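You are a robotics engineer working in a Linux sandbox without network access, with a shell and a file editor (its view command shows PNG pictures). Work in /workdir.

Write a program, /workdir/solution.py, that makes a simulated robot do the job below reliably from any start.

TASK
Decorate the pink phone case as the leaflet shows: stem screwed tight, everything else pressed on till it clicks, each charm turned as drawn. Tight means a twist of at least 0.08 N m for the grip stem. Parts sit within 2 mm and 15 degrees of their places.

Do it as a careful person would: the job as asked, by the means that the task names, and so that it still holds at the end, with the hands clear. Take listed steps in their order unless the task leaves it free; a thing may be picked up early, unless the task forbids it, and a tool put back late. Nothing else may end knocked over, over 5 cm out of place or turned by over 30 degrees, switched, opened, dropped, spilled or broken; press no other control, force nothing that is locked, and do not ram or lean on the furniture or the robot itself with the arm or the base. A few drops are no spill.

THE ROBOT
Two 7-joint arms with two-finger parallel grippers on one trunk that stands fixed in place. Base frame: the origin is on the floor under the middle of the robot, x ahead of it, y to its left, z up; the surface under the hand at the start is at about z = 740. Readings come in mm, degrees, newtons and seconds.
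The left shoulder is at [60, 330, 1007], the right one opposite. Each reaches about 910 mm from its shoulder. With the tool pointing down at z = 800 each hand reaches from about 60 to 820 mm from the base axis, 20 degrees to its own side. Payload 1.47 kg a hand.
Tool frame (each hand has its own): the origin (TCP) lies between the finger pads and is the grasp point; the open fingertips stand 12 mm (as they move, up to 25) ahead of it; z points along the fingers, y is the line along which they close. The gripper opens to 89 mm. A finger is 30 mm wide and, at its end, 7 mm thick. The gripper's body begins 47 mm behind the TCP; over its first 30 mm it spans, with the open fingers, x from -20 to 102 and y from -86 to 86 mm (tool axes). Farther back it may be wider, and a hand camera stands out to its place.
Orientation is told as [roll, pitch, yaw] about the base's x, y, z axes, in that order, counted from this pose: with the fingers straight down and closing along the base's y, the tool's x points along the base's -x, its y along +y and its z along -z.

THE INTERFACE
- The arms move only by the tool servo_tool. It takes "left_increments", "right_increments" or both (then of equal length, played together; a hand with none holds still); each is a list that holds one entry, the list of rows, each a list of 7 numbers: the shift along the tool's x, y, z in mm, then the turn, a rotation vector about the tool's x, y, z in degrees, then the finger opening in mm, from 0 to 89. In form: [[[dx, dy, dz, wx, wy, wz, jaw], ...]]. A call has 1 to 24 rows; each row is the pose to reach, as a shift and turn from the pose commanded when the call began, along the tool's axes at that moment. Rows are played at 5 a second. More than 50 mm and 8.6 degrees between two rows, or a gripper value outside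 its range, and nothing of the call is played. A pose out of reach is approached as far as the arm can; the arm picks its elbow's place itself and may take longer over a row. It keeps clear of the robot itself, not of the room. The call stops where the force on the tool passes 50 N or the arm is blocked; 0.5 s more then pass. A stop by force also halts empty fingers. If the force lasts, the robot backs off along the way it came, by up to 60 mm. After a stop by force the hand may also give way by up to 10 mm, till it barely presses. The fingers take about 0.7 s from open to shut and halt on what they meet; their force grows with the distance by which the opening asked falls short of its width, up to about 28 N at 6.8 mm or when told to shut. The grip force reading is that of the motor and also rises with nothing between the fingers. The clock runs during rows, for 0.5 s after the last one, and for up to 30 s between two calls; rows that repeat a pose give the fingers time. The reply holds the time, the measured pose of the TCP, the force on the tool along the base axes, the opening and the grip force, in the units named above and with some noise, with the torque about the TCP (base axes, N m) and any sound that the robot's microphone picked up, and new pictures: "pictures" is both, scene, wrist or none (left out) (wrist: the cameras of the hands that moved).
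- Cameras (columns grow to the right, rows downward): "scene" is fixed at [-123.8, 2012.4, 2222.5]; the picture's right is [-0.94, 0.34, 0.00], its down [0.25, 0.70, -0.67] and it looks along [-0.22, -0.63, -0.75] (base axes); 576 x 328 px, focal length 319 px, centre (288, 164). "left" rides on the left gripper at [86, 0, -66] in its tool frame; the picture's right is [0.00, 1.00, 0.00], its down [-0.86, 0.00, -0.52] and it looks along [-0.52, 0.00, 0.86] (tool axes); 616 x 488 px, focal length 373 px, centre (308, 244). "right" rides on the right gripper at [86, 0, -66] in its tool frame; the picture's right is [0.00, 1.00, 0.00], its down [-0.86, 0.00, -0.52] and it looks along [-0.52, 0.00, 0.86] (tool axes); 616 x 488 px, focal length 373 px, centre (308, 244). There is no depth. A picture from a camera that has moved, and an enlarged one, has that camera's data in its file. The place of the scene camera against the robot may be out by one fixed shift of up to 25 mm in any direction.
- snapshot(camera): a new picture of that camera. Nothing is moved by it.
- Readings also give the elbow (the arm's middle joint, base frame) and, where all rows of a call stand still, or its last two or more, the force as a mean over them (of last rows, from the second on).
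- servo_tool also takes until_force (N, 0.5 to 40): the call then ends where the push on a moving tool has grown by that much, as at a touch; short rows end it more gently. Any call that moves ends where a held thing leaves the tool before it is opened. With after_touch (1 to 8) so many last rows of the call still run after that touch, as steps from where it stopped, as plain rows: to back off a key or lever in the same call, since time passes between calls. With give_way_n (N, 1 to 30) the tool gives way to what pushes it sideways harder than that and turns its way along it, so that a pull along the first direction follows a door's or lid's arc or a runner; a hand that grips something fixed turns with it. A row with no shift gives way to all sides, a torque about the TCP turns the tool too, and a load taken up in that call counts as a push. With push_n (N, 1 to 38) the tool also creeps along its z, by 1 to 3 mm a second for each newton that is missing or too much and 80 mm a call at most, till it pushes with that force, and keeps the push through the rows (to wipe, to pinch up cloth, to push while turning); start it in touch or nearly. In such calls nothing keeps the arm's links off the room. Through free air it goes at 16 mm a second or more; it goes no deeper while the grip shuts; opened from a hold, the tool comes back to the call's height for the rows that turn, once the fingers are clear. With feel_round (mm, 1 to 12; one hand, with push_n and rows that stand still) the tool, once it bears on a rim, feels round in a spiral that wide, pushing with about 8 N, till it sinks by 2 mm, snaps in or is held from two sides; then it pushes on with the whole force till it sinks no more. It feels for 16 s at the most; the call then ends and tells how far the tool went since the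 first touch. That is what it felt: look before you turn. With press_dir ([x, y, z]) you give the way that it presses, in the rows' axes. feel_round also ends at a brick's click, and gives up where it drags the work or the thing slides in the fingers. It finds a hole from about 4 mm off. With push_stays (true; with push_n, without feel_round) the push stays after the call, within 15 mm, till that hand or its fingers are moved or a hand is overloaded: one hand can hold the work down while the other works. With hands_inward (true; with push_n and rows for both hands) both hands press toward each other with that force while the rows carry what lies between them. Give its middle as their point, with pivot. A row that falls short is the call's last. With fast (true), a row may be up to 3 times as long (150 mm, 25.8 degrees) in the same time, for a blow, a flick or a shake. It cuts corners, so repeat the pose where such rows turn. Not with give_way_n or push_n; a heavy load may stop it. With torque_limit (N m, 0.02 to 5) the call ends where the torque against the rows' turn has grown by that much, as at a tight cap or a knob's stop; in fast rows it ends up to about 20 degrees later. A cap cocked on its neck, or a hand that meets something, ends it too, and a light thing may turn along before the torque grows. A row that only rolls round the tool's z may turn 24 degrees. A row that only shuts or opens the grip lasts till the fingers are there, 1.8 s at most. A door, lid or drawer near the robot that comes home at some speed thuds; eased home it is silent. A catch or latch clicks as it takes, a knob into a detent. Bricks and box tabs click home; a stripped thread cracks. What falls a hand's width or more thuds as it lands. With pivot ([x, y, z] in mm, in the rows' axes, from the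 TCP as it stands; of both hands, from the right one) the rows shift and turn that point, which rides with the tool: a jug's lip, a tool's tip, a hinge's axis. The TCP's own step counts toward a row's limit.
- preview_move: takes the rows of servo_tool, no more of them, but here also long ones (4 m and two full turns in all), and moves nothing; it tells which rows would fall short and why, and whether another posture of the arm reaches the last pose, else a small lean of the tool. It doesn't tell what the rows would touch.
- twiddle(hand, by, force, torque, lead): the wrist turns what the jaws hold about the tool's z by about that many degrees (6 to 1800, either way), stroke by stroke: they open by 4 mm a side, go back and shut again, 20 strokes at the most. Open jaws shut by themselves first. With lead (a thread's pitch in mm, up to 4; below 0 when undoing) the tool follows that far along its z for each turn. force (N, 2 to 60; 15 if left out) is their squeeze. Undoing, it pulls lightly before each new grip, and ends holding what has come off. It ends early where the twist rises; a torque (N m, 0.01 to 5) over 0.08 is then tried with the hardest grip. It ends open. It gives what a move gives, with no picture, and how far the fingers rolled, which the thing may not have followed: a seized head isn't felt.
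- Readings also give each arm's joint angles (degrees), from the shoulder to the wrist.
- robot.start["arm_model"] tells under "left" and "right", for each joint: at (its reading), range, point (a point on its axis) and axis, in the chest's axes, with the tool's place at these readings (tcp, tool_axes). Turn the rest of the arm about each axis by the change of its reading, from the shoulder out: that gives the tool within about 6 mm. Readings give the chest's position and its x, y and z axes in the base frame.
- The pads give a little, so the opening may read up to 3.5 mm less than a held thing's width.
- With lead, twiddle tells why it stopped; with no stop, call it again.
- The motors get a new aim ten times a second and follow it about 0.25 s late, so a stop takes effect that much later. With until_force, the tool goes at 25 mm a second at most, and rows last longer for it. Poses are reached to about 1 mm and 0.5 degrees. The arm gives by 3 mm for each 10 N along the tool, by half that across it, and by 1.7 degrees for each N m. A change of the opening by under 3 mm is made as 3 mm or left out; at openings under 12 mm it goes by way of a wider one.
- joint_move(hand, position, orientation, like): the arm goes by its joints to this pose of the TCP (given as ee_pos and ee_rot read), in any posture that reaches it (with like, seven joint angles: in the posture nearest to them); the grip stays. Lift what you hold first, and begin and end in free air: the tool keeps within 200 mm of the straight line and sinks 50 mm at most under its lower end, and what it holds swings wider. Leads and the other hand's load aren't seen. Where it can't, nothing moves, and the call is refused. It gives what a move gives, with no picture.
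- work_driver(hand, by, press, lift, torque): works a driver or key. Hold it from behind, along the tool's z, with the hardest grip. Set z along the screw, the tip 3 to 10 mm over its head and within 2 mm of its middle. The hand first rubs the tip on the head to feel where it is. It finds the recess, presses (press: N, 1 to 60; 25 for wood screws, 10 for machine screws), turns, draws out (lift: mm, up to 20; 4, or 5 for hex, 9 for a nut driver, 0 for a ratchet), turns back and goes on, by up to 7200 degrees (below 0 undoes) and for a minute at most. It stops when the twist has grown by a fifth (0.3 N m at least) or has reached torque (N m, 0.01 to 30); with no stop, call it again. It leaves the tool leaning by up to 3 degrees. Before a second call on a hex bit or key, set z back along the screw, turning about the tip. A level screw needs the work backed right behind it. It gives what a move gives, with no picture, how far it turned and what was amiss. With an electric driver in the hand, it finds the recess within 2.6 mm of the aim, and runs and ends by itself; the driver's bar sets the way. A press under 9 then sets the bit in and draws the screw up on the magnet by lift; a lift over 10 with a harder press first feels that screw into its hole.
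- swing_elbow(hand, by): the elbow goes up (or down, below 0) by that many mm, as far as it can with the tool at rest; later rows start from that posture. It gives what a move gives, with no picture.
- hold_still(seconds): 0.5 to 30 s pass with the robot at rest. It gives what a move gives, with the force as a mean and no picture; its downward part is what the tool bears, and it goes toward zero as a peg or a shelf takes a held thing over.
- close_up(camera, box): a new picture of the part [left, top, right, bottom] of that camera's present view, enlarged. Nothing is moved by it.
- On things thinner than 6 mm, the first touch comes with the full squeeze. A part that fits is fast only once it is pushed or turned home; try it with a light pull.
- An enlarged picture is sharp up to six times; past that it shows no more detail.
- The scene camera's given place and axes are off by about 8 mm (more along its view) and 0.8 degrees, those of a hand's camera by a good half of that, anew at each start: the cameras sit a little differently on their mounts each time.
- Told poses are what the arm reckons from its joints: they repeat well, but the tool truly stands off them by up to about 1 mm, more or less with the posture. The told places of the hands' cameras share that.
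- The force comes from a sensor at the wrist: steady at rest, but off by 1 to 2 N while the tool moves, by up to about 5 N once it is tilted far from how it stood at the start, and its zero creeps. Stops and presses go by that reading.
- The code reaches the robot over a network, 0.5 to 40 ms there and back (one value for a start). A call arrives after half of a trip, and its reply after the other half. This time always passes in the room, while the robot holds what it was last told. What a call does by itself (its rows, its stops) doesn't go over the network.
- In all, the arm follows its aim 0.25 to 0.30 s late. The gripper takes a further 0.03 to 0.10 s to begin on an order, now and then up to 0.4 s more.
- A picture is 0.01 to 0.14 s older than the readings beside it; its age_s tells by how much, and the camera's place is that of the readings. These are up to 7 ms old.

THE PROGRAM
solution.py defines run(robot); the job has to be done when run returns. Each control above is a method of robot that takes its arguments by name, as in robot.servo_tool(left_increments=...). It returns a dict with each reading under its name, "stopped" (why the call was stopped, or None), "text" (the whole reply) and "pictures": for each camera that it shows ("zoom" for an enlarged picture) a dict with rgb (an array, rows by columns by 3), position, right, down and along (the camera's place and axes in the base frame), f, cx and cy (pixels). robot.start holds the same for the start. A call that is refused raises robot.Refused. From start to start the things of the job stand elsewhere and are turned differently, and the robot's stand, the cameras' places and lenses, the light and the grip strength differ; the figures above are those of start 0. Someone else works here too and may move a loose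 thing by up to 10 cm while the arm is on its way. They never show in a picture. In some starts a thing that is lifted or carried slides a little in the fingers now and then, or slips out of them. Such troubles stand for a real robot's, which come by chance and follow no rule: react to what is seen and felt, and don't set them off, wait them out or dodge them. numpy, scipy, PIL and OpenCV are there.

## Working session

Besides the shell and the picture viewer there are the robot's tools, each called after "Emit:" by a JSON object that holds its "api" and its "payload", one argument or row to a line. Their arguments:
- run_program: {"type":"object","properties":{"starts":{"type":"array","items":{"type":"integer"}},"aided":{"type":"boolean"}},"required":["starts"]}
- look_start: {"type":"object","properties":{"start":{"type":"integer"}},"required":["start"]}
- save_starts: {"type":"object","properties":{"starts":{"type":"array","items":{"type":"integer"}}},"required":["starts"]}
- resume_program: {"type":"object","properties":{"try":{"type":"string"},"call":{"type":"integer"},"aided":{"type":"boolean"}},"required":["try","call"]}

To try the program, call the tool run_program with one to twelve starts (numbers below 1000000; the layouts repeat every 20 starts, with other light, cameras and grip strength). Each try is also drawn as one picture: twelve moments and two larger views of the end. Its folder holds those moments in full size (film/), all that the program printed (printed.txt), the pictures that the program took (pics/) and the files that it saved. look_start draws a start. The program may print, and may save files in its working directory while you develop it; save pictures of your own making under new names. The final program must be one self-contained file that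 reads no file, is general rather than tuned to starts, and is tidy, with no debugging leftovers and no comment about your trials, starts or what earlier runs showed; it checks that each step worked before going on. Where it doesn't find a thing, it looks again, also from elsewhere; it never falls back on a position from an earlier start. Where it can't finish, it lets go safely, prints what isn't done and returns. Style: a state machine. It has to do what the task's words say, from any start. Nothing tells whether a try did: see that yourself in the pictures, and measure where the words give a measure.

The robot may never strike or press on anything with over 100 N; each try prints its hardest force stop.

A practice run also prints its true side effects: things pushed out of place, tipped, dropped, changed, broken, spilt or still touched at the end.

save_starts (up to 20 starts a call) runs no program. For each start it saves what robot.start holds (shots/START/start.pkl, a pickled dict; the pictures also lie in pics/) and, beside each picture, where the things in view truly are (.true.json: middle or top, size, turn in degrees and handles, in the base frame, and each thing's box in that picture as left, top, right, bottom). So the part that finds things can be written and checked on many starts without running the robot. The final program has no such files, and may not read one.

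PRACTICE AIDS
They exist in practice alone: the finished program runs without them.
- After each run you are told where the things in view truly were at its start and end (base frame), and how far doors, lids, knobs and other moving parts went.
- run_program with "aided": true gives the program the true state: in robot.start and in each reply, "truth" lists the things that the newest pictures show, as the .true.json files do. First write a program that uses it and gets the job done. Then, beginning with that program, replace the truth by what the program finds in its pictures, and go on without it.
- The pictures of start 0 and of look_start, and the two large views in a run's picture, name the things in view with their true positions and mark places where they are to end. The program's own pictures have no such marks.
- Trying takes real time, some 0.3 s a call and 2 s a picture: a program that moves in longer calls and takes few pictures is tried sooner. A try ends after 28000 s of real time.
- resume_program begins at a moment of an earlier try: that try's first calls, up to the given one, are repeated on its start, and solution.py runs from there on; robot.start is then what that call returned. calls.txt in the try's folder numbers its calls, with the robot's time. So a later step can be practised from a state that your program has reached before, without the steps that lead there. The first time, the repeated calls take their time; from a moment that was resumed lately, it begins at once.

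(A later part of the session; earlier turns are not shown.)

View /workdir/tmp/m0.png

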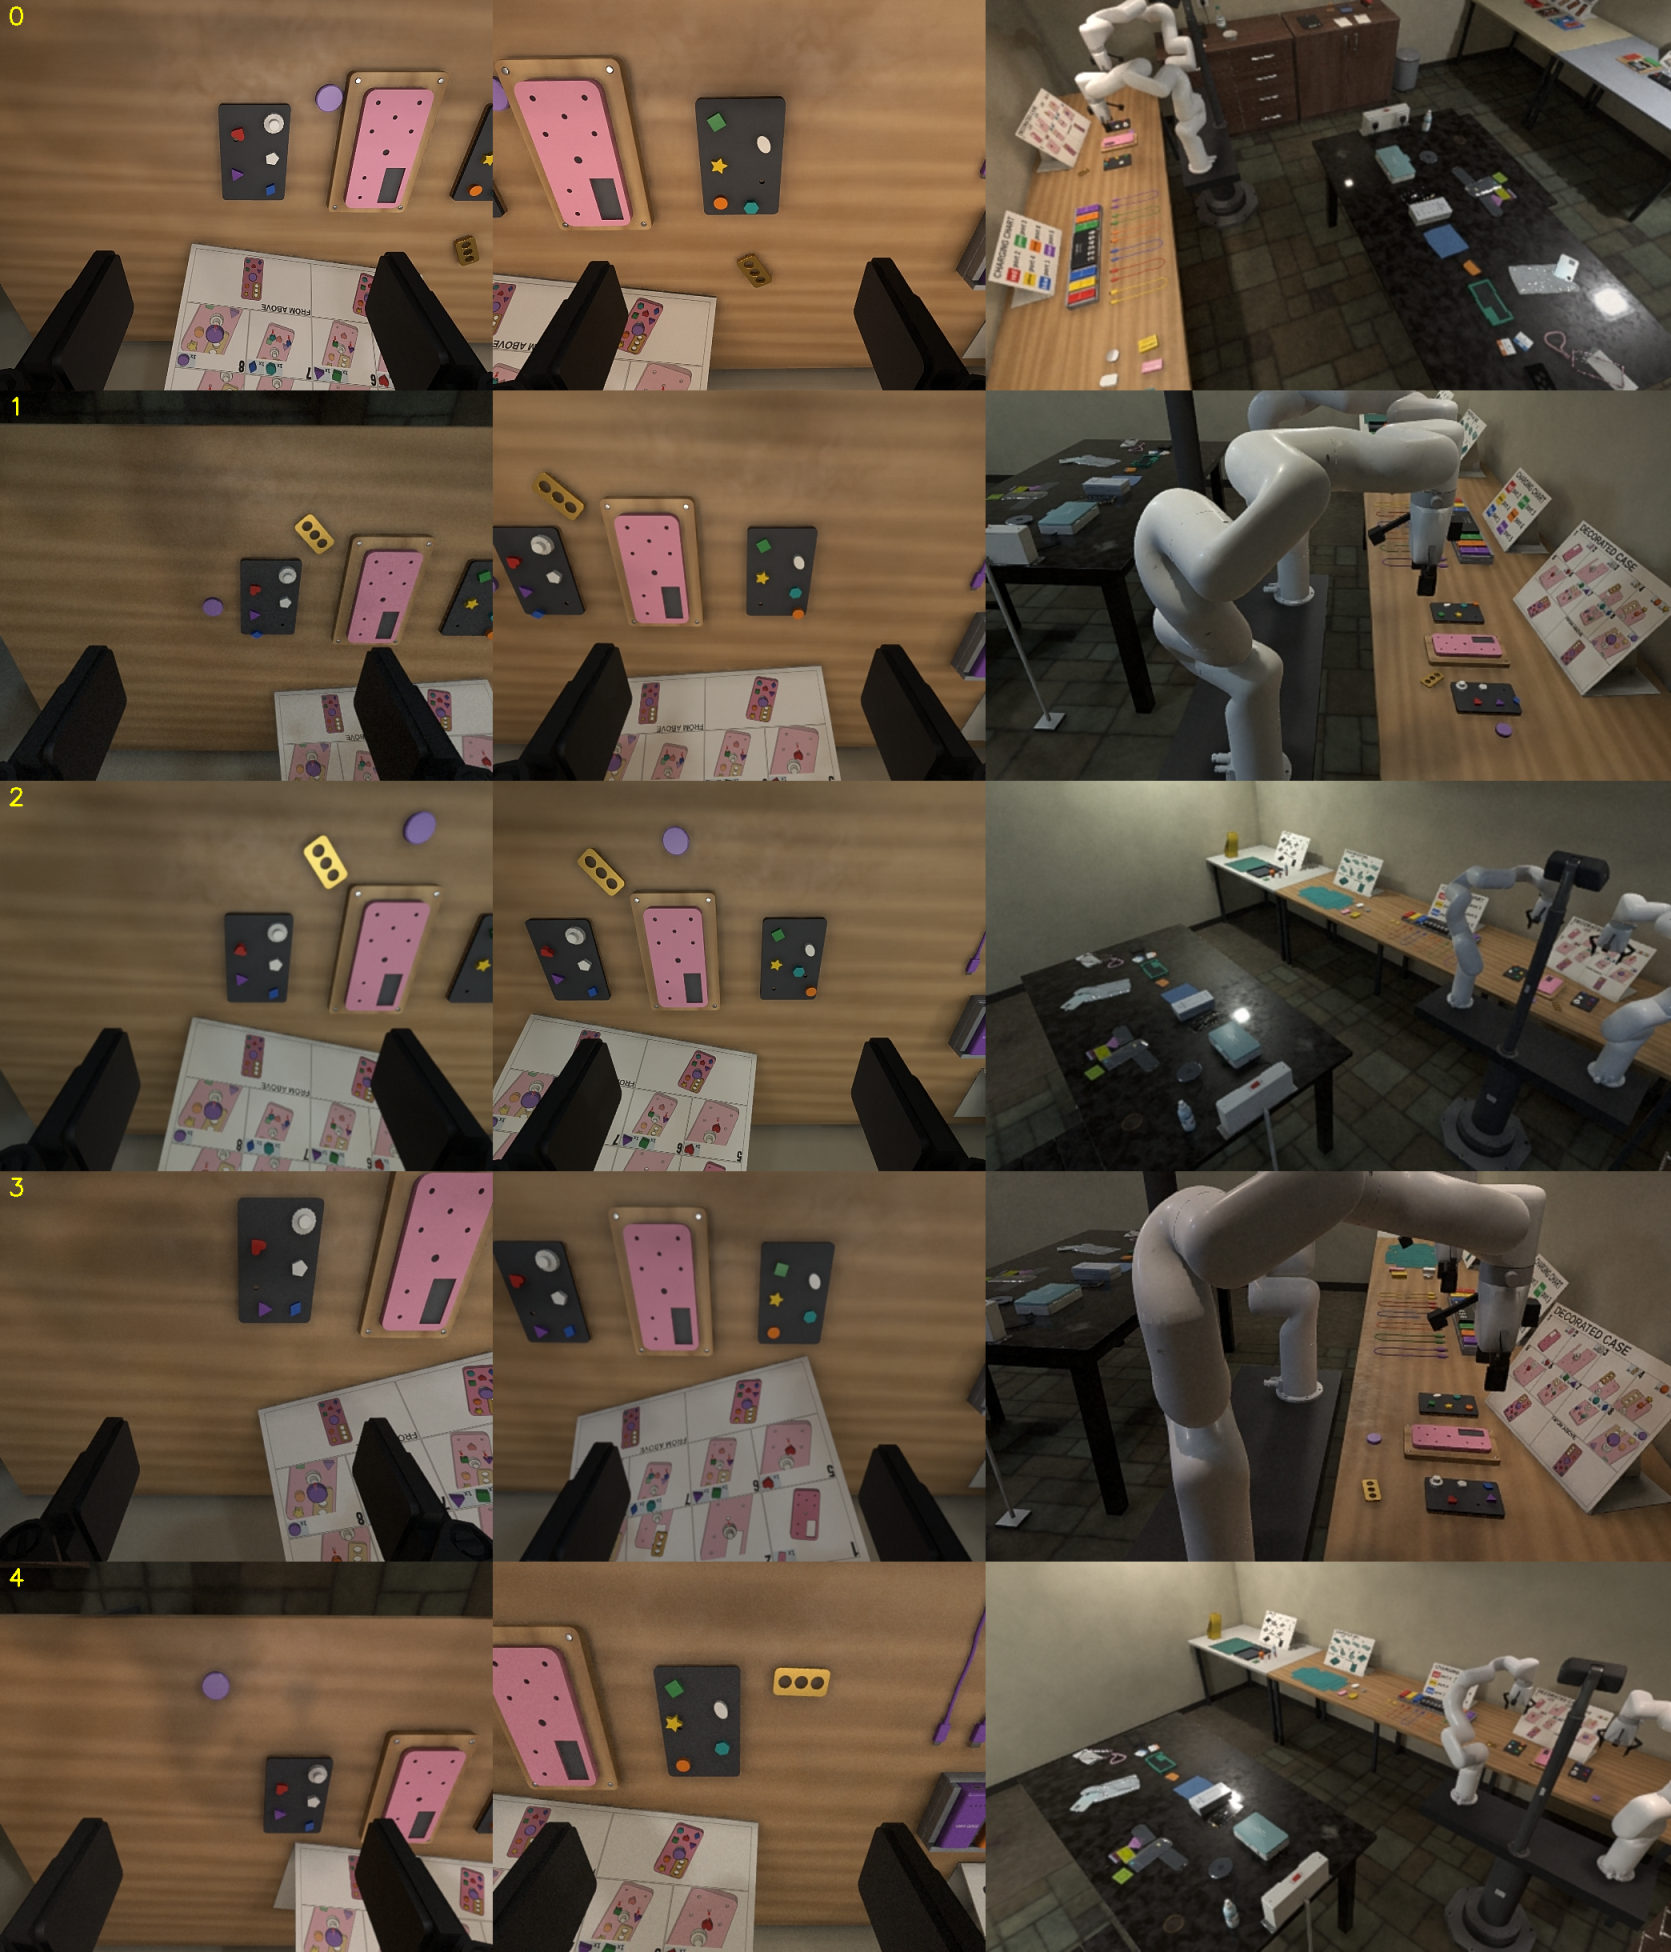

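View /workdir/tmp/m1.png

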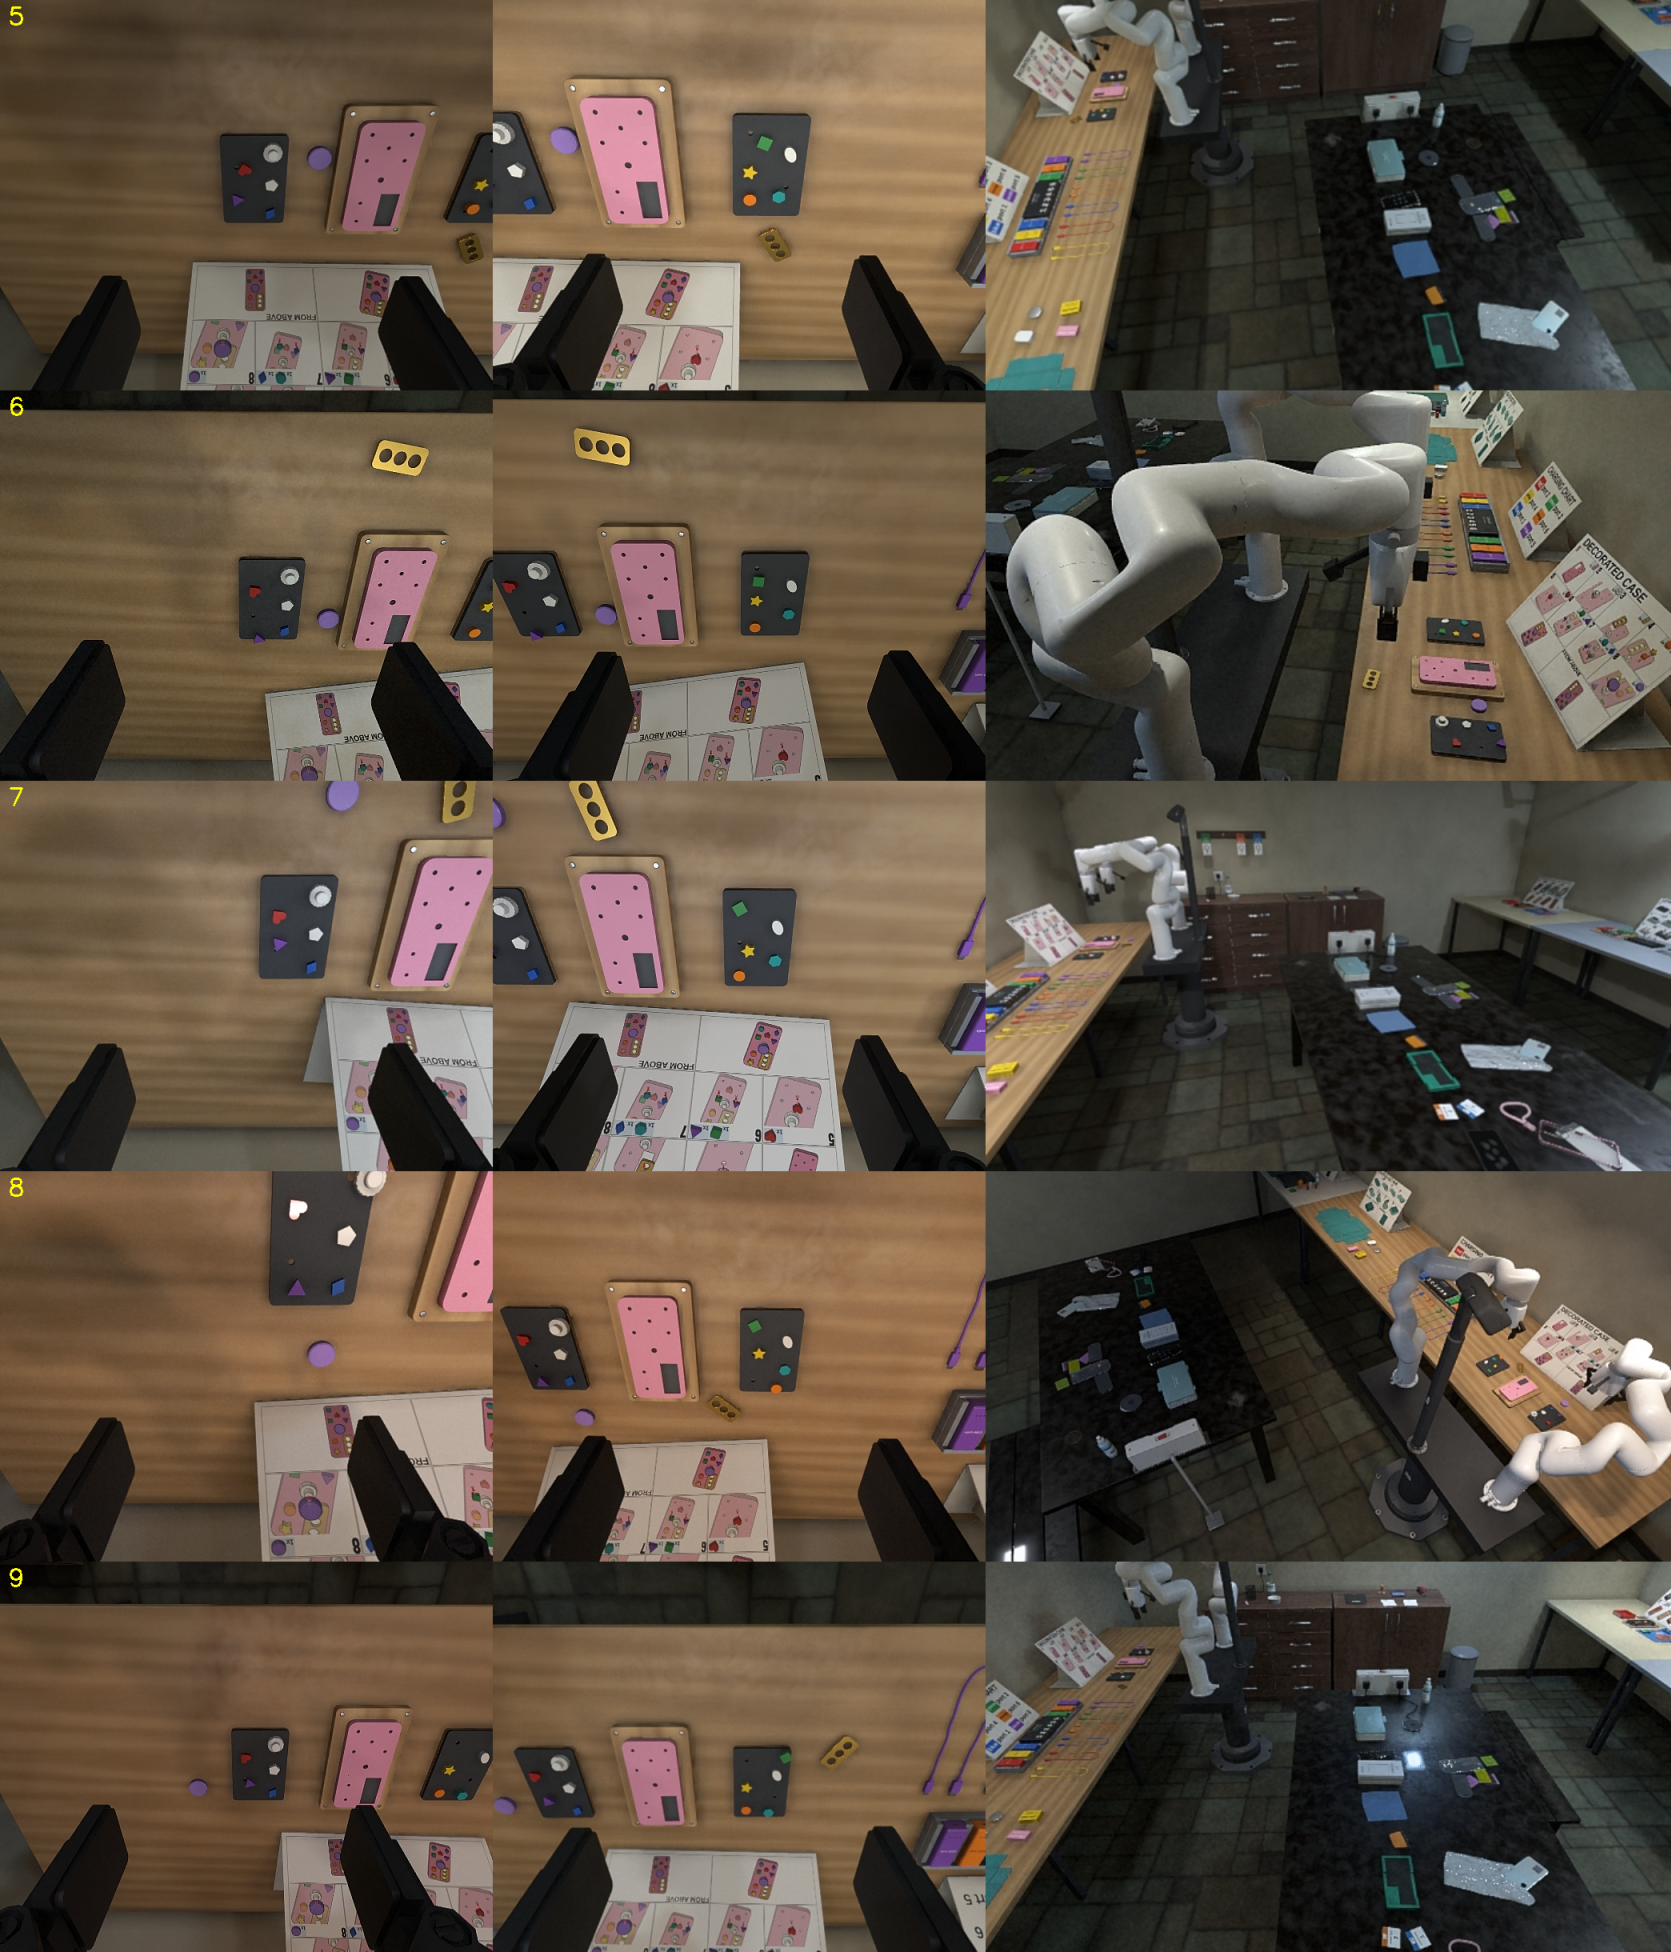

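```bash
cd /workdir; cat > tmp/tr.py <<'E'
import json,pickle
for s in range(20):
    T={}
    for c in ['left','right','scene']:
        for t in json.load(open(f'shots/{s}/pics/000_{c}.true.json'))['things']: T[t['name']]=t
    d=pickle.load(open(f'shots/{s}/start.pkl','rb'))
    print('==',s,d['left_ee_pos'],d['right_ee_pos'])
    print('; '.join(f"{n.replace(' charm','')} {[int(x) for x in t['centre']]} {t.get('yaw')}"+(f" T{t['tilt']}" if t.get('tilt') else '') for n,t in sorted(T.items()) if 'charm' in n or 'grip' in n or 'guard' in n))
    print('   other:',[n for n in T if not('charm' in n or 'grip' in n or 'guard' in n)])
E
python3 tmp/tr.py
```

```text
== 0 [440.4, 143.1, 997.6] [410.9, -212.4, 1072.3]
camera guard [676, 164, 744] -61.0; charm case [488, -30, 762] -90.0; diamond [548, -180, 754] -120.0; grip disc [419, -109, 745] -169.0; grip stem [448, -180, 759] -90.0; heart [460, -225, 758] -121.0 T4; hexagon [553, 157, 758] -30.0; oval [473, 170, 754] -65.0; pentagon [499, -180, 754] -65.0; round [548, 120, 754] -90.0; square [448, 120, 754] -60.0; star [499, 120, 754] -70.0; triangle [525, -231, 754] -115.0
   other: ['small purple plug', 'purple lead']
== 1 [420.9, 192.3, 1063.9] [364.3, -144.6, 1088.9]
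camera guard [436, -44, 744] 133.0; charm case [538, 70, 762] -90.0; diamond [612, -124, 758] 3.0; grip disc [566, -199, 745] -154.0; grip stem [498, -80, 759] -90.0; heart [523, -130, 754] -50.0; hexagon [573, 270, 754] -75.0; oval [523, 270, 754] -65.0; pentagon [549, -80, 754] -65.0; round [609, 277, 758] 142.0; square [498, 220, 754] -60.0; star [549, 220, 754] -70.0; triangle [575, -131, 754] -115.0
   other: []
== 2 [356.7, 161.2, 1101.0] [373.0, -119.5, 1067.7]
camera guard [360, -24, 744] 128.0; charm case [488, 70, 762] -90.0; diamond [548, -80, 754] -120.0; grip disc [322, 81, 745] 176.0; grip stem [448, -80, 759] -90.0; heart [473, -132, 757] 25.0 T23; hexagon [509, 256, 758] 88.0; oval [473, 270, 754] -65.0; pentagon [499, -80, 754] -65.0; round [547, 280, 758] 122.0; square [448, 220, 754] -60.0; star [499, 220, 754] -70.0; triangle [525, -131, 754] -115.0
   other: []
== 3 [404.9, 224.3, 1094.5] [452.9, -92.7, 1044.4]
camera guard [271, -56, 744] 11.0; charm case [438, 120, 762] -90.0; diamond [498, -30, 754] -120.0; grip disc [269, 124, 745] 12.0; grip stem [398, -30, 759] -90.0; heart [423, -80, 754] -50.0; hexagon [473, 320, 754] -75.0; oval [423, 320, 754] -65.0; pentagon [449, -30, 754] -65.0; round [498, 270, 754] -90.0; square [407, 274, 758] -105.0; star [449, 270, 754] -70.0; triangle [495, -72, 758] 120.0
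   other: ['leaflet']
== 4 [566.9, 336.4, 1020.0] [443.3, -134.8, 1041.9]
camera guard [594, 410, 744] -2.0; charm case [638, 120, 762] -90.0; diamond [698, -30, 754] -120.0; grip disc [475, -169, 745] 162.0; grip stem [598, -30, 759] -90.0; heart [623, -80, 754] -50.0; hexagon [673, 320, 754] -75.0; oval [623, 320, 754] -65.0; pentagon [649, -30, 754] -65.0; round [698, 270, 754] -90.0; square [598, 270, 754] -60.0; star [639, 265, 758] -80.0; triangle [675, -81, 754] -115.0
   other: ['small purple plug', 'purple lead', 'leaflet']
== 5 [415.6, 203.9, 1031.8] [376.4, -108.3, 1075.2]
camera guard [629, 263, 744] 121.0; charm case [488, 70, 762] -90.0; diamond [548, -80, 754] -120.0; grip disc [462, -13, 745] 1.0; grip stem [448, -80, 759] -90.0; heart [470, -119, 758] -76.0 T4; hexagon [532, 259, 758] 5.0; oval [473, 270, 754] -65.0; pentagon [499, -80, 754] -65.0; round [537, 221, 758] 44.0; square [457, 237, 758] 69.0; star [499, 220, 754] -70.0; triangle [525, -131, 754] -115.0
   other: ['leaflet']
== 6 [439.4, 146.0, 1058.7] [421.4, -189.7, 1064.7]
camera guard [394, -12, 744] -10.0; charm case [588, 20, 762] -90.0; diamond [648, -130, 754] -120.0; grip disc [632, -61, 745] -88.0; grip stem [548, -130, 759] -90.0; heart [573, -180, 754] -50.0; hexagon [623, 220, 754] -75.0; oval [573, 220, 754] -65.0; pentagon [599, -130, 754] -65.0; round [648, 170, 754] -90.0; square [563, 172, 758] 175.0; star [599, 170, 754] -70.0; triangle [659, -172, 758] 107.0
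   other: []
== 7 [409.1, 216.7, 1060.2] [431.4, -167.2, 1056.5]
camera guard [338, 57, 744] -76.0; charm case [488, 70, 762] -90.0; diamond [548, -80, 754] -120.0; grip disc [341, -66, 745] -142.0; grip stem [448, -80, 759] -90.0; heart [473, -130, 754] -50.0; hexagon [523, 270, 754] -75.0; oval [473, 270, 754] -65.0; pentagon [499, -80, 754] -65.0; round [548, 220, 754] -90.0; square [448, 220, 754] -60.0; star [505, 232, 758] 107.0; triangle [509, -125, 758] 12.0
   other: ['leaflet']
== 8 [361.9, 149.7, 1100.8] [542.8, -229.4, 998.1]
camera guard [612, 120, 744] 138.0; charm case [488, 20, 762] -90.0; diamond [548, -130, 754] -120.0; grip disc [636, -135, 745] -26.0; grip stem [451, -117, 763] 0.0; heart [473, -180, 754] -50.0; hexagon [523, 220, 754] -75.0; oval [473, 220, 754] -65.0; pentagon [499, -130, 754] -65.0; round [557, 208, 758] 164.0; square [448, 170, 754] -60.0; star [492, 178, 758] 19.0; triangle [550, -172, 758] -30.0
   other: ['leaflet']
== 9 [377.9, 103.7, 1105.5] [399.9, -233.4, 1106.2]
camera guard [538, 271, 744] -126.0; charm case [588, -30, 762] -90.0; diamond [648, -180, 754] -120.0; grip disc [646, -316, 745] -9.0; grip stem [548, -180, 759] -90.0; heart [573, -230, 754] -50.0; hexagon [651, 160, 758] -18.0; oval [573, 170, 754] -65.0; pentagon [599, -180, 754] -65.0; round [648, 120, 754] -90.0; square [537, 182, 758] -149.0; star [599, 120, 754] -70.0; triangle [624, -220, 758] -13.0
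   other: []
== 10 [475.1, 235.3, 1008.1] [407.5, -221.2, 1056.6]
camera guard [411, 117, 744] -108.0; charm case [538, 20, 762] -90.0; diamond [598, -130, 754] -120.0; grip disc [360, 25, 745] 60.0; grip stem [498, -130, 759] -90.0; heart [523, -180, 754] -50.0; hexagon [573, 220, 754] -75.0; oval [523, 220, 754] -65.0; pentagon [549, -130, 754] -65.0; round [598, 170, 754] -90.0; square [498, 170, 754] -60.0; star [538, 159, 758] -159.0; triangle [575, -181, 754] -115.0
   other: ['small purple plug', 'purple lead', 'large purple plug']
== 11 [579.6, 277.0, 996.6] [429.2, -172.2, 1021.8]
camera guard [353, 76, 744] -111.0; charm case [488, 20, 762] -90.0; diamond [548, -130, 754] -120.0; grip stem [448, -130, 759] -90.0; heart [492, -175, 758] -11.0 T4; hexagon [523, 220, 754] -75.0; pentagon [499, -130, 754] -65.0; round [548, 170, 754] -90.0; star [499, 170, 754] -70.0; triangle [558, -172, 758] -40.0
   other: ['small purple plug', 'pocket power bank', 'leaflet', 'purple lead']
== 12 [381.5, 88.4, 1076.6] [415.7, -204.0, 1041.5]
camera guard [648, 64, 744] 137.0; charm case [538, -30, 762] -90.0; diamond [598, -180, 754] -120.0; grip disc [408, 91, 745] -177.0; grip stem [498, -180, 759] -90.0; heart [529, -241, 758] -96.0 T4; hexagon [573, 170, 754] -75.0; oval [523, 170, 754] -65.0; pentagon [549, -180, 754] -65.0; round [598, 120, 754] -90.0; square [498, 120, 754] -60.0; star [549, 120, 754] -70.0; triangle [575, -231, 754] -115.0
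   other: []
== 13 [435.2, 158.7, 1049.5] [411.4, -290.3, 1031.5]
camera guard [324, 14, 744] 106.0; charm case [488, -30, 762] -90.0; diamond [548, -180, 754] -120.0; grip disc [411, -266, 745] -118.0; grip stem [448, -180, 759] -90.0; heart [491, -223, 758] 15.0; hexagon [523, 170, 754] -75.0; oval [473, 170, 754] -65.0; pentagon [499, -180, 754] -65.0; round [548, 120, 754] -90.0; square [448, 120, 754] -60.0; star [499, 120, 754] -70.0; triangle [525, -231, 754] -115.0
   other: ['leaflet', 'small purple plug', 'purple lead']
== 14 [395.5, 240.9, 1073.1] [439.1, -147.2, 1034.3]
camera guard [340, 173, 744] -168.0; charm case [538, 70, 762] -90.0; diamond [598, -80, 754] -120.0; grip disc [435, -161, 745] 8.0; grip stem [498, -80, 759] -90.0; heart [523, -130, 754] -50.0; hexagon [573, 270, 754] -75.0; oval [523, 270, 754] -65.0; pentagon [549, -80, 754] -65.0; round [607, 210, 758] -56.0; square [498, 220, 754] -60.0; star [543, 216, 758] 118.0; triangle [567, -127, 758] 123.0
   other: []
== 15 [378.3, 102.5, 1079.0] [453.8, -295.7, 1019.7]
camera guard [664, -102, 744] 7.0; charm case [538, -30, 762] -90.0; diamond [598, -180, 754] -120.0; grip disc [443, 58, 745] -98.0; grip stem [498, -180, 759] -90.0; heart [523, -230, 754] -50.0; hexagon [573, 170, 754] -75.0; oval [523, 170, 754] -65.0; pentagon [549, -180, 754] -65.0; round [598, 120, 754] -90.0; square [498, 120, 754] -60.0; star [489, 157, 758] -91.0; triangle [572, -228, 758] -157.0
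   other: []
== 16 [358.3, 156.9, 1086.7] [434.3, -159.7, 1013.9]
camera guard [442, 114, 744] 165.0; charm case [588, 20, 762] -90.0; diamond [648, -130, 754] -120.0; grip disc [536, -59, 745] 94.0; grip stem [548, -130, 759] -90.0; heart [550, -190, 758] -117.0 T4; hexagon [623, 220, 754] -75.0; oval [573, 220, 754] -65.0; pentagon [599, -130, 754] -65.0; round [648, 170, 754] -90.0; square [658, 233, 758] 164.0; star [599, 170, 754] -70.0; triangle [625, -181, 754] -115.0
   other: []
== 17 [434.1, 161.0, 1002.2] [399.4, -232.3, 1048.6]
camera guard [525, 250, 744] -71.0; charm case [538, -30, 762] -90.0; diamond [598, -180, 754] -120.0; grip disc [414, -46, 745] -103.0; grip stem [498, -180, 759] -90.0; heart [523, -230, 754] -50.0; hexagon [573, 170, 754] -75.0; oval [523, 170, 754] -65.0; pentagon [549, -180, 754] -65.0; round [598, 120, 754] -90.0; square [505, 128, 758] 148.0; star [549, 120, 754] -70.0; triangle [600, -218, 758] -94.0
   other: ['leaflet', 'purple lead', 'small purple plug']
== 18 [377.8, 104.2, 1094.7] [412.1, -210.8, 1030.7]
camera guard [461, -15, 744] -80.0; charm case [638, -30, 762] -90.0; diamond [698, -180, 754] -120.0; grip disc [835, -184, 745] -162.0; grip stem [598, -180, 759] -90.0; heart [607, -239, 758] 139.0 T4; hexagon [673, 170, 754] -75.0; oval [623, 170, 754] -65.0; pentagon [649, -180, 754] -65.0; round [700, 131, 758] -114.0; square [607, 136, 758] 1.0; star [649, 120, 754] -70.0; triangle [654, -220, 758] -176.0
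   other: []
== 19 [364.4, 141.7, 1093.2] [434.5, -159.9, 1011.9]
camera guard [474, 240, 744] 66.0; charm case [638, 70, 762] -90.0; diamond [709, -120, 758] -20.0; grip disc [758, -8, 745] 175.0; grip stem [598, -80, 759] -90.0; heart [614, -123, 758] -108.0 T30; hexagon [704, 260, 758] -108.0; oval [623, 270, 754] -65.0; pentagon [649, -80, 754] -65.0; round [698, 220, 754] -90.0; square [645, 229, 758] 27.0; star [583, 230, 758] 11.0; triangle [675, -131, 754] -115.0
   other: []
```

```bash
cd /workdir; grep -o '{"name": "leaflet[^}]*}' shots/*/pics/*.true.json | awk -F: '!s[substr($1,1,8)]++'; mkdir -p dev; cat > dev/base.py <<'E'
import numpy as np, cv2, pickle
from scipy.spatial.transform import Rotation as Rot
R0=np.diag([-1.,1.,-1.])
def rot(rpy): return Rot.from_euler('xyz',rpy,degrees=True).as_matrix()@R0
def rpy(R): return Rot.from_matrix(R@R0).as_euler('xyz',degrees=True)
class Arm:
    def __init__(s,robot,hand,S):
        s.r=robot; s.h=hand; s.S=S; s.jaw=89
    def g(s,k): return s.S['last'][s.h+'_'+k]
    @property
    def p(s): return np.array(s.g('ee_pos'))
    @property
    def R(s): return rot(s.g('ee_rot'))
    def rows(s,rows,**k):
        k.setdefault('pictures','none')
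        r=s.r.servo_tool(**{s.h+'_increments':[[list(map(float,x)) for x in rows]]},**k); s.S['last']=r
        return r
    def go(s,p,R=None,jaw=None,step=40,hold=1,**k):
        if jaw is not None: s.jaw=jaw
        if R is None: R=s.R
        while True:
            d=s.R.T@(np.array(p)-s.p); w=Rot.from_matrix(s.R.T@R).as_rotvec(degrees=True)
            n=int(max(1,np.ceil(np.linalg.norm(d)/step),np.ceil(np.linalg.norm(w)/8)))
            m=min(n,22)
            rows=[[*(d*i/n),*(w*i/n),s.jaw] for i in range(1,m+1)]
            rows+=[rows[-1]]*hold
            r=s.rows(rows,**k)
            if m==n or r['stopped']: return r
    def say(s,tag=''):
        r=s.S['last']
        print(tag,'t',r['t'],s.g('ee_pos'),s.g('ee_rot'),'F',s.g('contact_force'),'T',s.g('wrist_torque'),'gap',s.g('finger_gap'),s.g('grip_force'),'stop',r['stopped'],[l for l in r['text'].split('\n') if not l.startswith(('left_','right_','chest','t:'))])
    def snap(s,name=None):
        P=s.r.snapshot(camera=s.h)['pictures'][s.h]
        if name: pickle.dump(dict(P,ee=s.p,R=s.R),open(name+'.pkl','wb'))
        return P
    def zoom(s,box,name=None):
        P=s.r.close_up(camera=s.h,box=[int(b) for b in box])['pictures']['zoom']
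        if name: pickle.dump(dict(P,ee=s.p,R=s.R),open(name+'.pkl','wb'))
        return P
def proj(P,X):
    d=np.asarray(X,float)-P['position']
    z=d@P['along']
    return np.stack([P['cx']+P['f']*(d@P['right'])/z,P['cy']+P['f']*(d@P['down'])/z],-1)
def truth(r):
    t=r['truth']
    if isinstance(t,dict): t=t['things']
    return {x['name']:x for x in t}
E
cat > dev/p1.py <<'E'
def run(robot):
    S={'last':robot.start}
    L=Arm(robot,'left',S); Rr=Arm(robot,'right',S)
    T=truth(robot.start); print(T.keys())
    lf=np.array(T['leaflet']['centre']); print(T['leaflet'])
    Rr.go([380,-300,1050]); Rr.say()
    L.go([lf[0]-150,lf[1],1010],rot([0,-25,0])); L.say()
    P=L.snap('lf')
    c=proj(P,lf); print(c)
    Z=L.zoom([c[0]-230,c[1]-190,c[0]+230,c[1]+190],'lfz'); print({k:(v if k!='rgb' else v.shape) for k,v in Z.items()})
    for i in range(3):
      for j in range(3):
        x=c[0]-210+140*j; y=c[1]-180+120*i
        try: Z=L.zoom([max(x-10,0),max(y-10,0),min(x+150,616),min(y+130,488)],f'lf{i}{j}'); print(Z['rgb'].shape,Z['f'])
        except robot.Refused as e: print(e)
E
cat dev/base.py dev/p1.py > solution.py
```

```text
shots/11/pics/000_left.true.json:{"name": "leaflet", "centre": [739.0, -36.0, 873.0], "size": [420.0, 193.0, 265.0], "yaw": -105.0, "tilt": 0, "foot_top_z": [740.0, 1005.0], "box": [0, 208, 222, 488]}
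shots/13/pics/000_left.true.json:{"name": "leaflet", "centre": [766.0, 98.0, 873.0], "size": [420.0, 193.0, 265.0], "yaw": -71.0, "tilt": 0, "foot_top_z": [740.0, 1005.0], "box": [101, 271, 470, 488]}
shots/17/pics/000_left.true.json:{"name": "leaflet", "centre": [776.0, 89.0, 873.0], "size": [420.0, 193.0, 265.0], "yaw": -96.0, "tilt": 0, "foot_top_z": [740.0, 1005.0], "box": [45, 326, 447, 488]}
shots/3/pics/000_left.true.json:{"name": "leaflet", "centre": [700.0, 157.0, 873.0], "size": [420.0, 193.0, 265.0], "yaw": -72.0, "tilt": 0, "foot_top_z": [740.0, 1005.0], "box": [96, 231, 472, 488]}
shots/4/pics/000_left.true.json:{"name": "leaflet", "centre": [875.0, 148.0, 873.0], "size": [420.0, 193.0, 265.0], "yaw": -98.0, "tilt": 0, "foot_top_z": [740.0, 1005.0], "box": [0, 290, 332, 488]}
shots/5/pics/000_left.true.json:{"name": "leaflet", "centre": [760.0, -3.0, 873.0], "size": [420.0, 193.0, 265.0], "yaw": -91.0, "tilt": 0, "foot_top_z": [740.0, 1005.0], "box": [0, 321, 309, 488]}
shots/7/pics/000_left.true.json:{"name": "leaflet", "centre": [720.0, 151.0, 873.0], "size": [420.0, 193.0, 265.0], "yaw": -95.0, "tilt": 0, "foot_top_z": [740.0, 1005.0], "box": [58, 276, 440, 488]}
shots/8/pics/000_left.true.json:{"name": "leaflet", "centre": [795.0, -3.0, 873.0], "size": [420.0, 193.0, 265.0], "yaw": -86.0, "tilt": 0, "foot_top_z": [740.0, 1005.0], "box": [51, 334, 353, 488]}
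```

Emit:
{"api": "run_program", "payload": {
  "starts": [7],
  "aided": true
}}

```text
start 7: the program ran to its end; ended at 4 s after 13 calls; force stops 0; side effects: none; picture: runs/003_start7/film.png
truly, at the start (base frame, mm): star charm middle [505.0, 232.0, 758.0], turned 107.0 degrees; round charm middle [548.0, 220.0, 754.0], turned -90.0 degrees; triangle charm middle [509.0, -125.0, 758.0], turned 12.0 degrees; square charm middle [448.0, 220.0, 754.0], turned -60.0 degrees; heart charm middle [473.0, -130.0, 754.0], turned -50.0 degrees; diamond charm middle [548.0, -80.0, 754.0], turned -120.0 degrees; hexagon charm middle [523.0, 270.0, 754.0], turned -75.0 degrees; camera guard middle [338.0, 57.0, 744.0], turned -76.0 degrees; grip stem middle [448.0, -80.0, 759.0], turned -90.0 degrees; grip disc middle [341.0, -66.0, 745.0], turned -142.0 degrees; oval charm middle [473.0, 270.0, 754.0], turned -65.0 degrees; pentagon charm middle [499.0, -80.0, 754.0], turned -65.0 degrees; charm case middle [488.0, 70.0, 762.0], turned -90.0 degrees; leaflet middle [720.0, 151.0, 873.0], turned -95.0 degrees
truly, at the end (base frame, mm): triangle charm middle [509.0, -125.0, 758.0], turned 12.0 degrees; heart charm middle [473.0, -130.0, 754.0], turned -50.0 degrees; diamond charm middle [548.0, -80.0, 754.0], turned -120.0 degrees; grip stem middle [448.0, -80.0, 759.0], turned -90.0 degrees; grip disc middle [341.0, -66.0, 745.0], turned -142.0 degrees; leaflet middle [720.0, 151.0, 873.0], turned -95.0 degrees; charm case middle [488.0, 70.0, 762.0], turned -90.0 degrees; pentagon charm middle [499.0, -80.0, 754.0], turned -65.0 degrees
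dict_keys(['star charm', 'round charm', 'triangle charm', 'square charm', 'heart charm', 'diamond charm', 'hexagon charm', 'camera guard', 'grip stem', 'grip disc', 'oval charm', 'pentagon charm', 'charm case', 'leaflet'])
{'name': 'leaflet', 'centre': [720.0, 151.0, 873.0], 'size': [420.0, 193.0, 265.0], 'yaw': -95.0, 'tilt': 0, 'foot_top_z': [740.0, 1005.0]}
 t 1.6 [380.0, -300.0, 1050.4] [0.1, -0.1, -0.1] F [0.2, 0.1, -0.1] T [0.0, 0.04, 0.0] gap 88.8 0.1 stop None ["right joints allow a turn about the tool's z of: [360.0, -80.0]"]
 t 3.3 [569.6, 150.6, 1010.1] [0.0, -24.7, 0.0] F [-0.5, -0.1, 0.3] T [0.02, -0.01, 0.0] gap 88.8 0.1 stop None ["left joints allow a turn about the tool's z of: [20.0, -320.0]"]
[308.78340425 255.88219624]
{'position': array([ 463.4,  150.6, 1035.1]), 'right': array([ 8.e-04,  1.e+00, -3.e-04]), 'down': array([ 5.603e-01, -2.000e-04,  8.283e-01]), 'along': array([ 8.283e-01, -8.000e-04, -5.603e-01]), 'f': 478.6, 'cx': 308.0, 'cy': 229.9, 'age_s': 0.036, 'rgb': (488, 616, 3)}
(488, 616, 3) 1298.9
(488, 616, 3) 1298.9
(488, 616, 3) 1298.9
(488, 616, 3) 1298.9
(488, 616, 3) 1298.9
(488, 616, 3) 1298.9
(488, 616, 3) 1298.9
(488, 616, 3) 1298.9
(488, 616, 3) 1298.9
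```

```bash
cd /workdir; ls runs/003_start7 runs/003_start7/pics; cat runs/003_start7/calls.txt | cut -c1-200; python3 -c "
import cv2,glob
f=sorted(glob.glob('runs/003_start7/pics/*zoom*.png'))
im=cv2.imread(f[0]); cv2.imwrite('tmp/a.png',cv2.resize(im[::-1,::-1],None,fx=2,fy=2,interpolation=cv2.INTER_CUBIC))
"
```

```text
runs/003_start7:
calls.txt
film
film.png
lf.pkl
lf00.pkl
lf01.pkl
lf02.pkl
lf10.pkl
lf11.pkl
lf12.pkl
lf20.pkl
lf21.pkl
lf22.pkl
lfz.pkl
pics
printed.txt
solution.py

runs/003_start7/pics:
000_left.json
000_left.png
000_right.json
000_right.png
000_scene.json
000_scene.png
003_left.json
003_left.png
004_zoom.json
004_zoom.png
005_zoom.json
005_zoom.png
006_zoom.json
006_zoom.png
007_zoom.json
007_zoom.png
008_zoom.json
008_zoom.png
009_zoom.json
009_zoom.png
010_zoom.json
010_zoom.png
011_zoom.json
011_zoom.png
012_zoom.json
012_zoom.png
013_zoom.json
013_zoom.png
1 1.6 s servo_tool
2 3.3 s servo_tool
3 3.3 s snapshot
4 3.4 s close_up
5 3.4 s close_up
6 3.4 s close_up
7 3.5 s close_up
8 3.5 s close_up
9 3.5 s close_up
10 3.5 s close_up
11 3.6 s close_up
12 3.6 s close_up
13 3.6 s close_up
```

View /workdir/tmp/a.png

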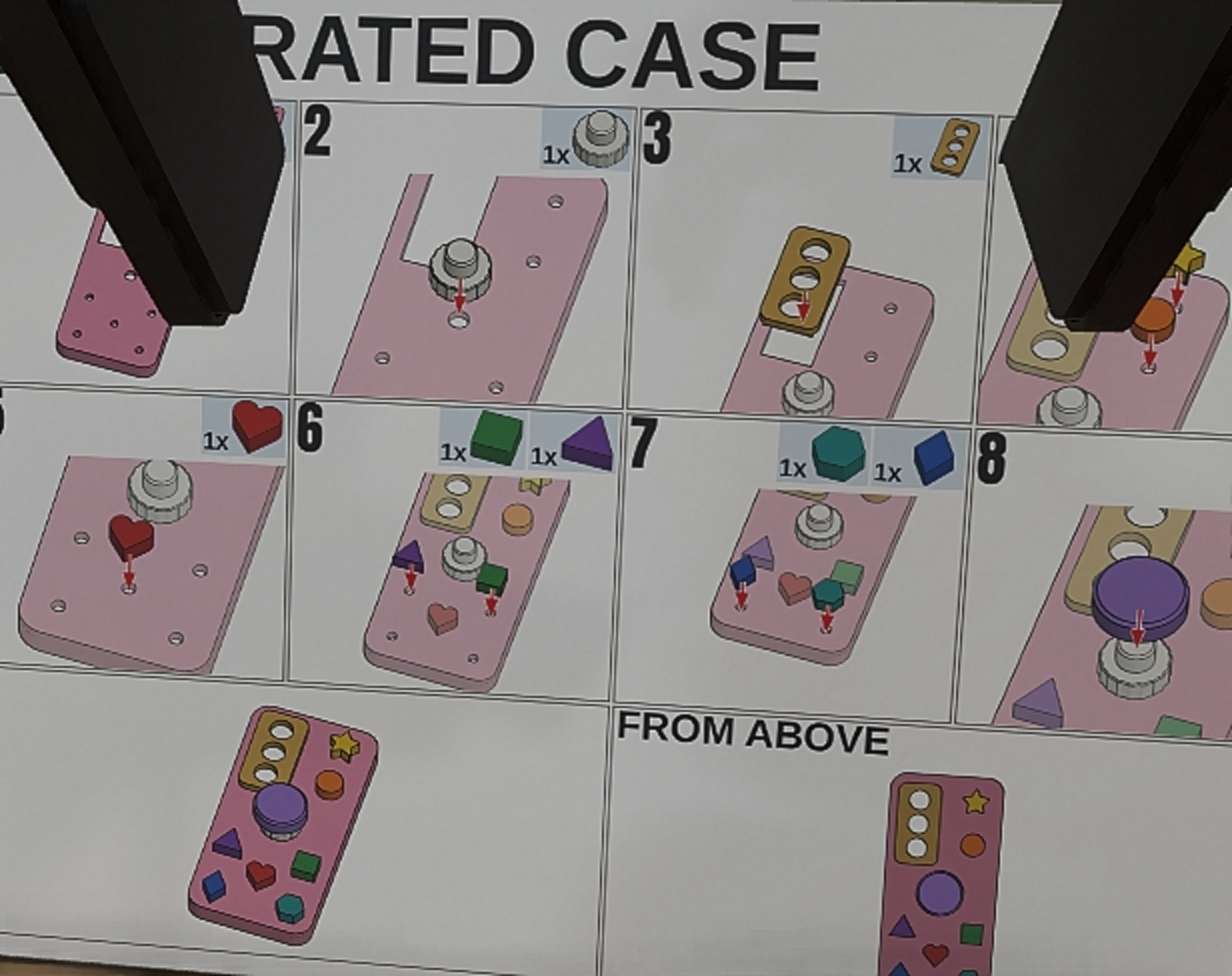

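```bash
cd /workdir; cat > dev/p2.py <<'E'
def run(robot):
    S={'last':robot.start}
    L=Arm(robot,'left',S); Rr=Arm(robot,'right',S)
    T=truth(robot.start)
    lf=np.array(T['leaflet']['centre']); yaw=T['leaflet']['yaw']
    Rr.go([380,-400,1050])
    Rz=Rot.from_euler('z',yaw+90,degrees=True).as_matrix()
    L.go(lf+Rz@[-200,0,110],rot([0,-22,yaw+90])); L.say()
    P=L.snap('lf')
    # leaflet plane
    up=Rz@np.array([193,0,265])/np.hypot(193,265); rt=Rz@np.array([0,-1,0])
    for nm,(u,v,hw) in dict(top=(105,-118,60),fin=(-105,-118,60),s1=(-157,75,60),s4=(157,75,60),s8=(157,-20,60)).items():
        X=lf+u*rt+v*up
        L.go(lf+Rz@[-200,-u*0.9,110+v*0.5],rot([0,-22,yaw+90]))
        P=L.snap()
        c=proj(P,X); w=hw*P['f']/np.linalg.norm(X-P['position'])
        L.zoom([max(c[0]-w*1.26,0),max(c[1]-w,0),min(c[0]+w*1.26,616),min(c[1]+w,488)],nm)
E
cat dev/base.py dev/p2.py > solution.py
```

```text
(no output)
```

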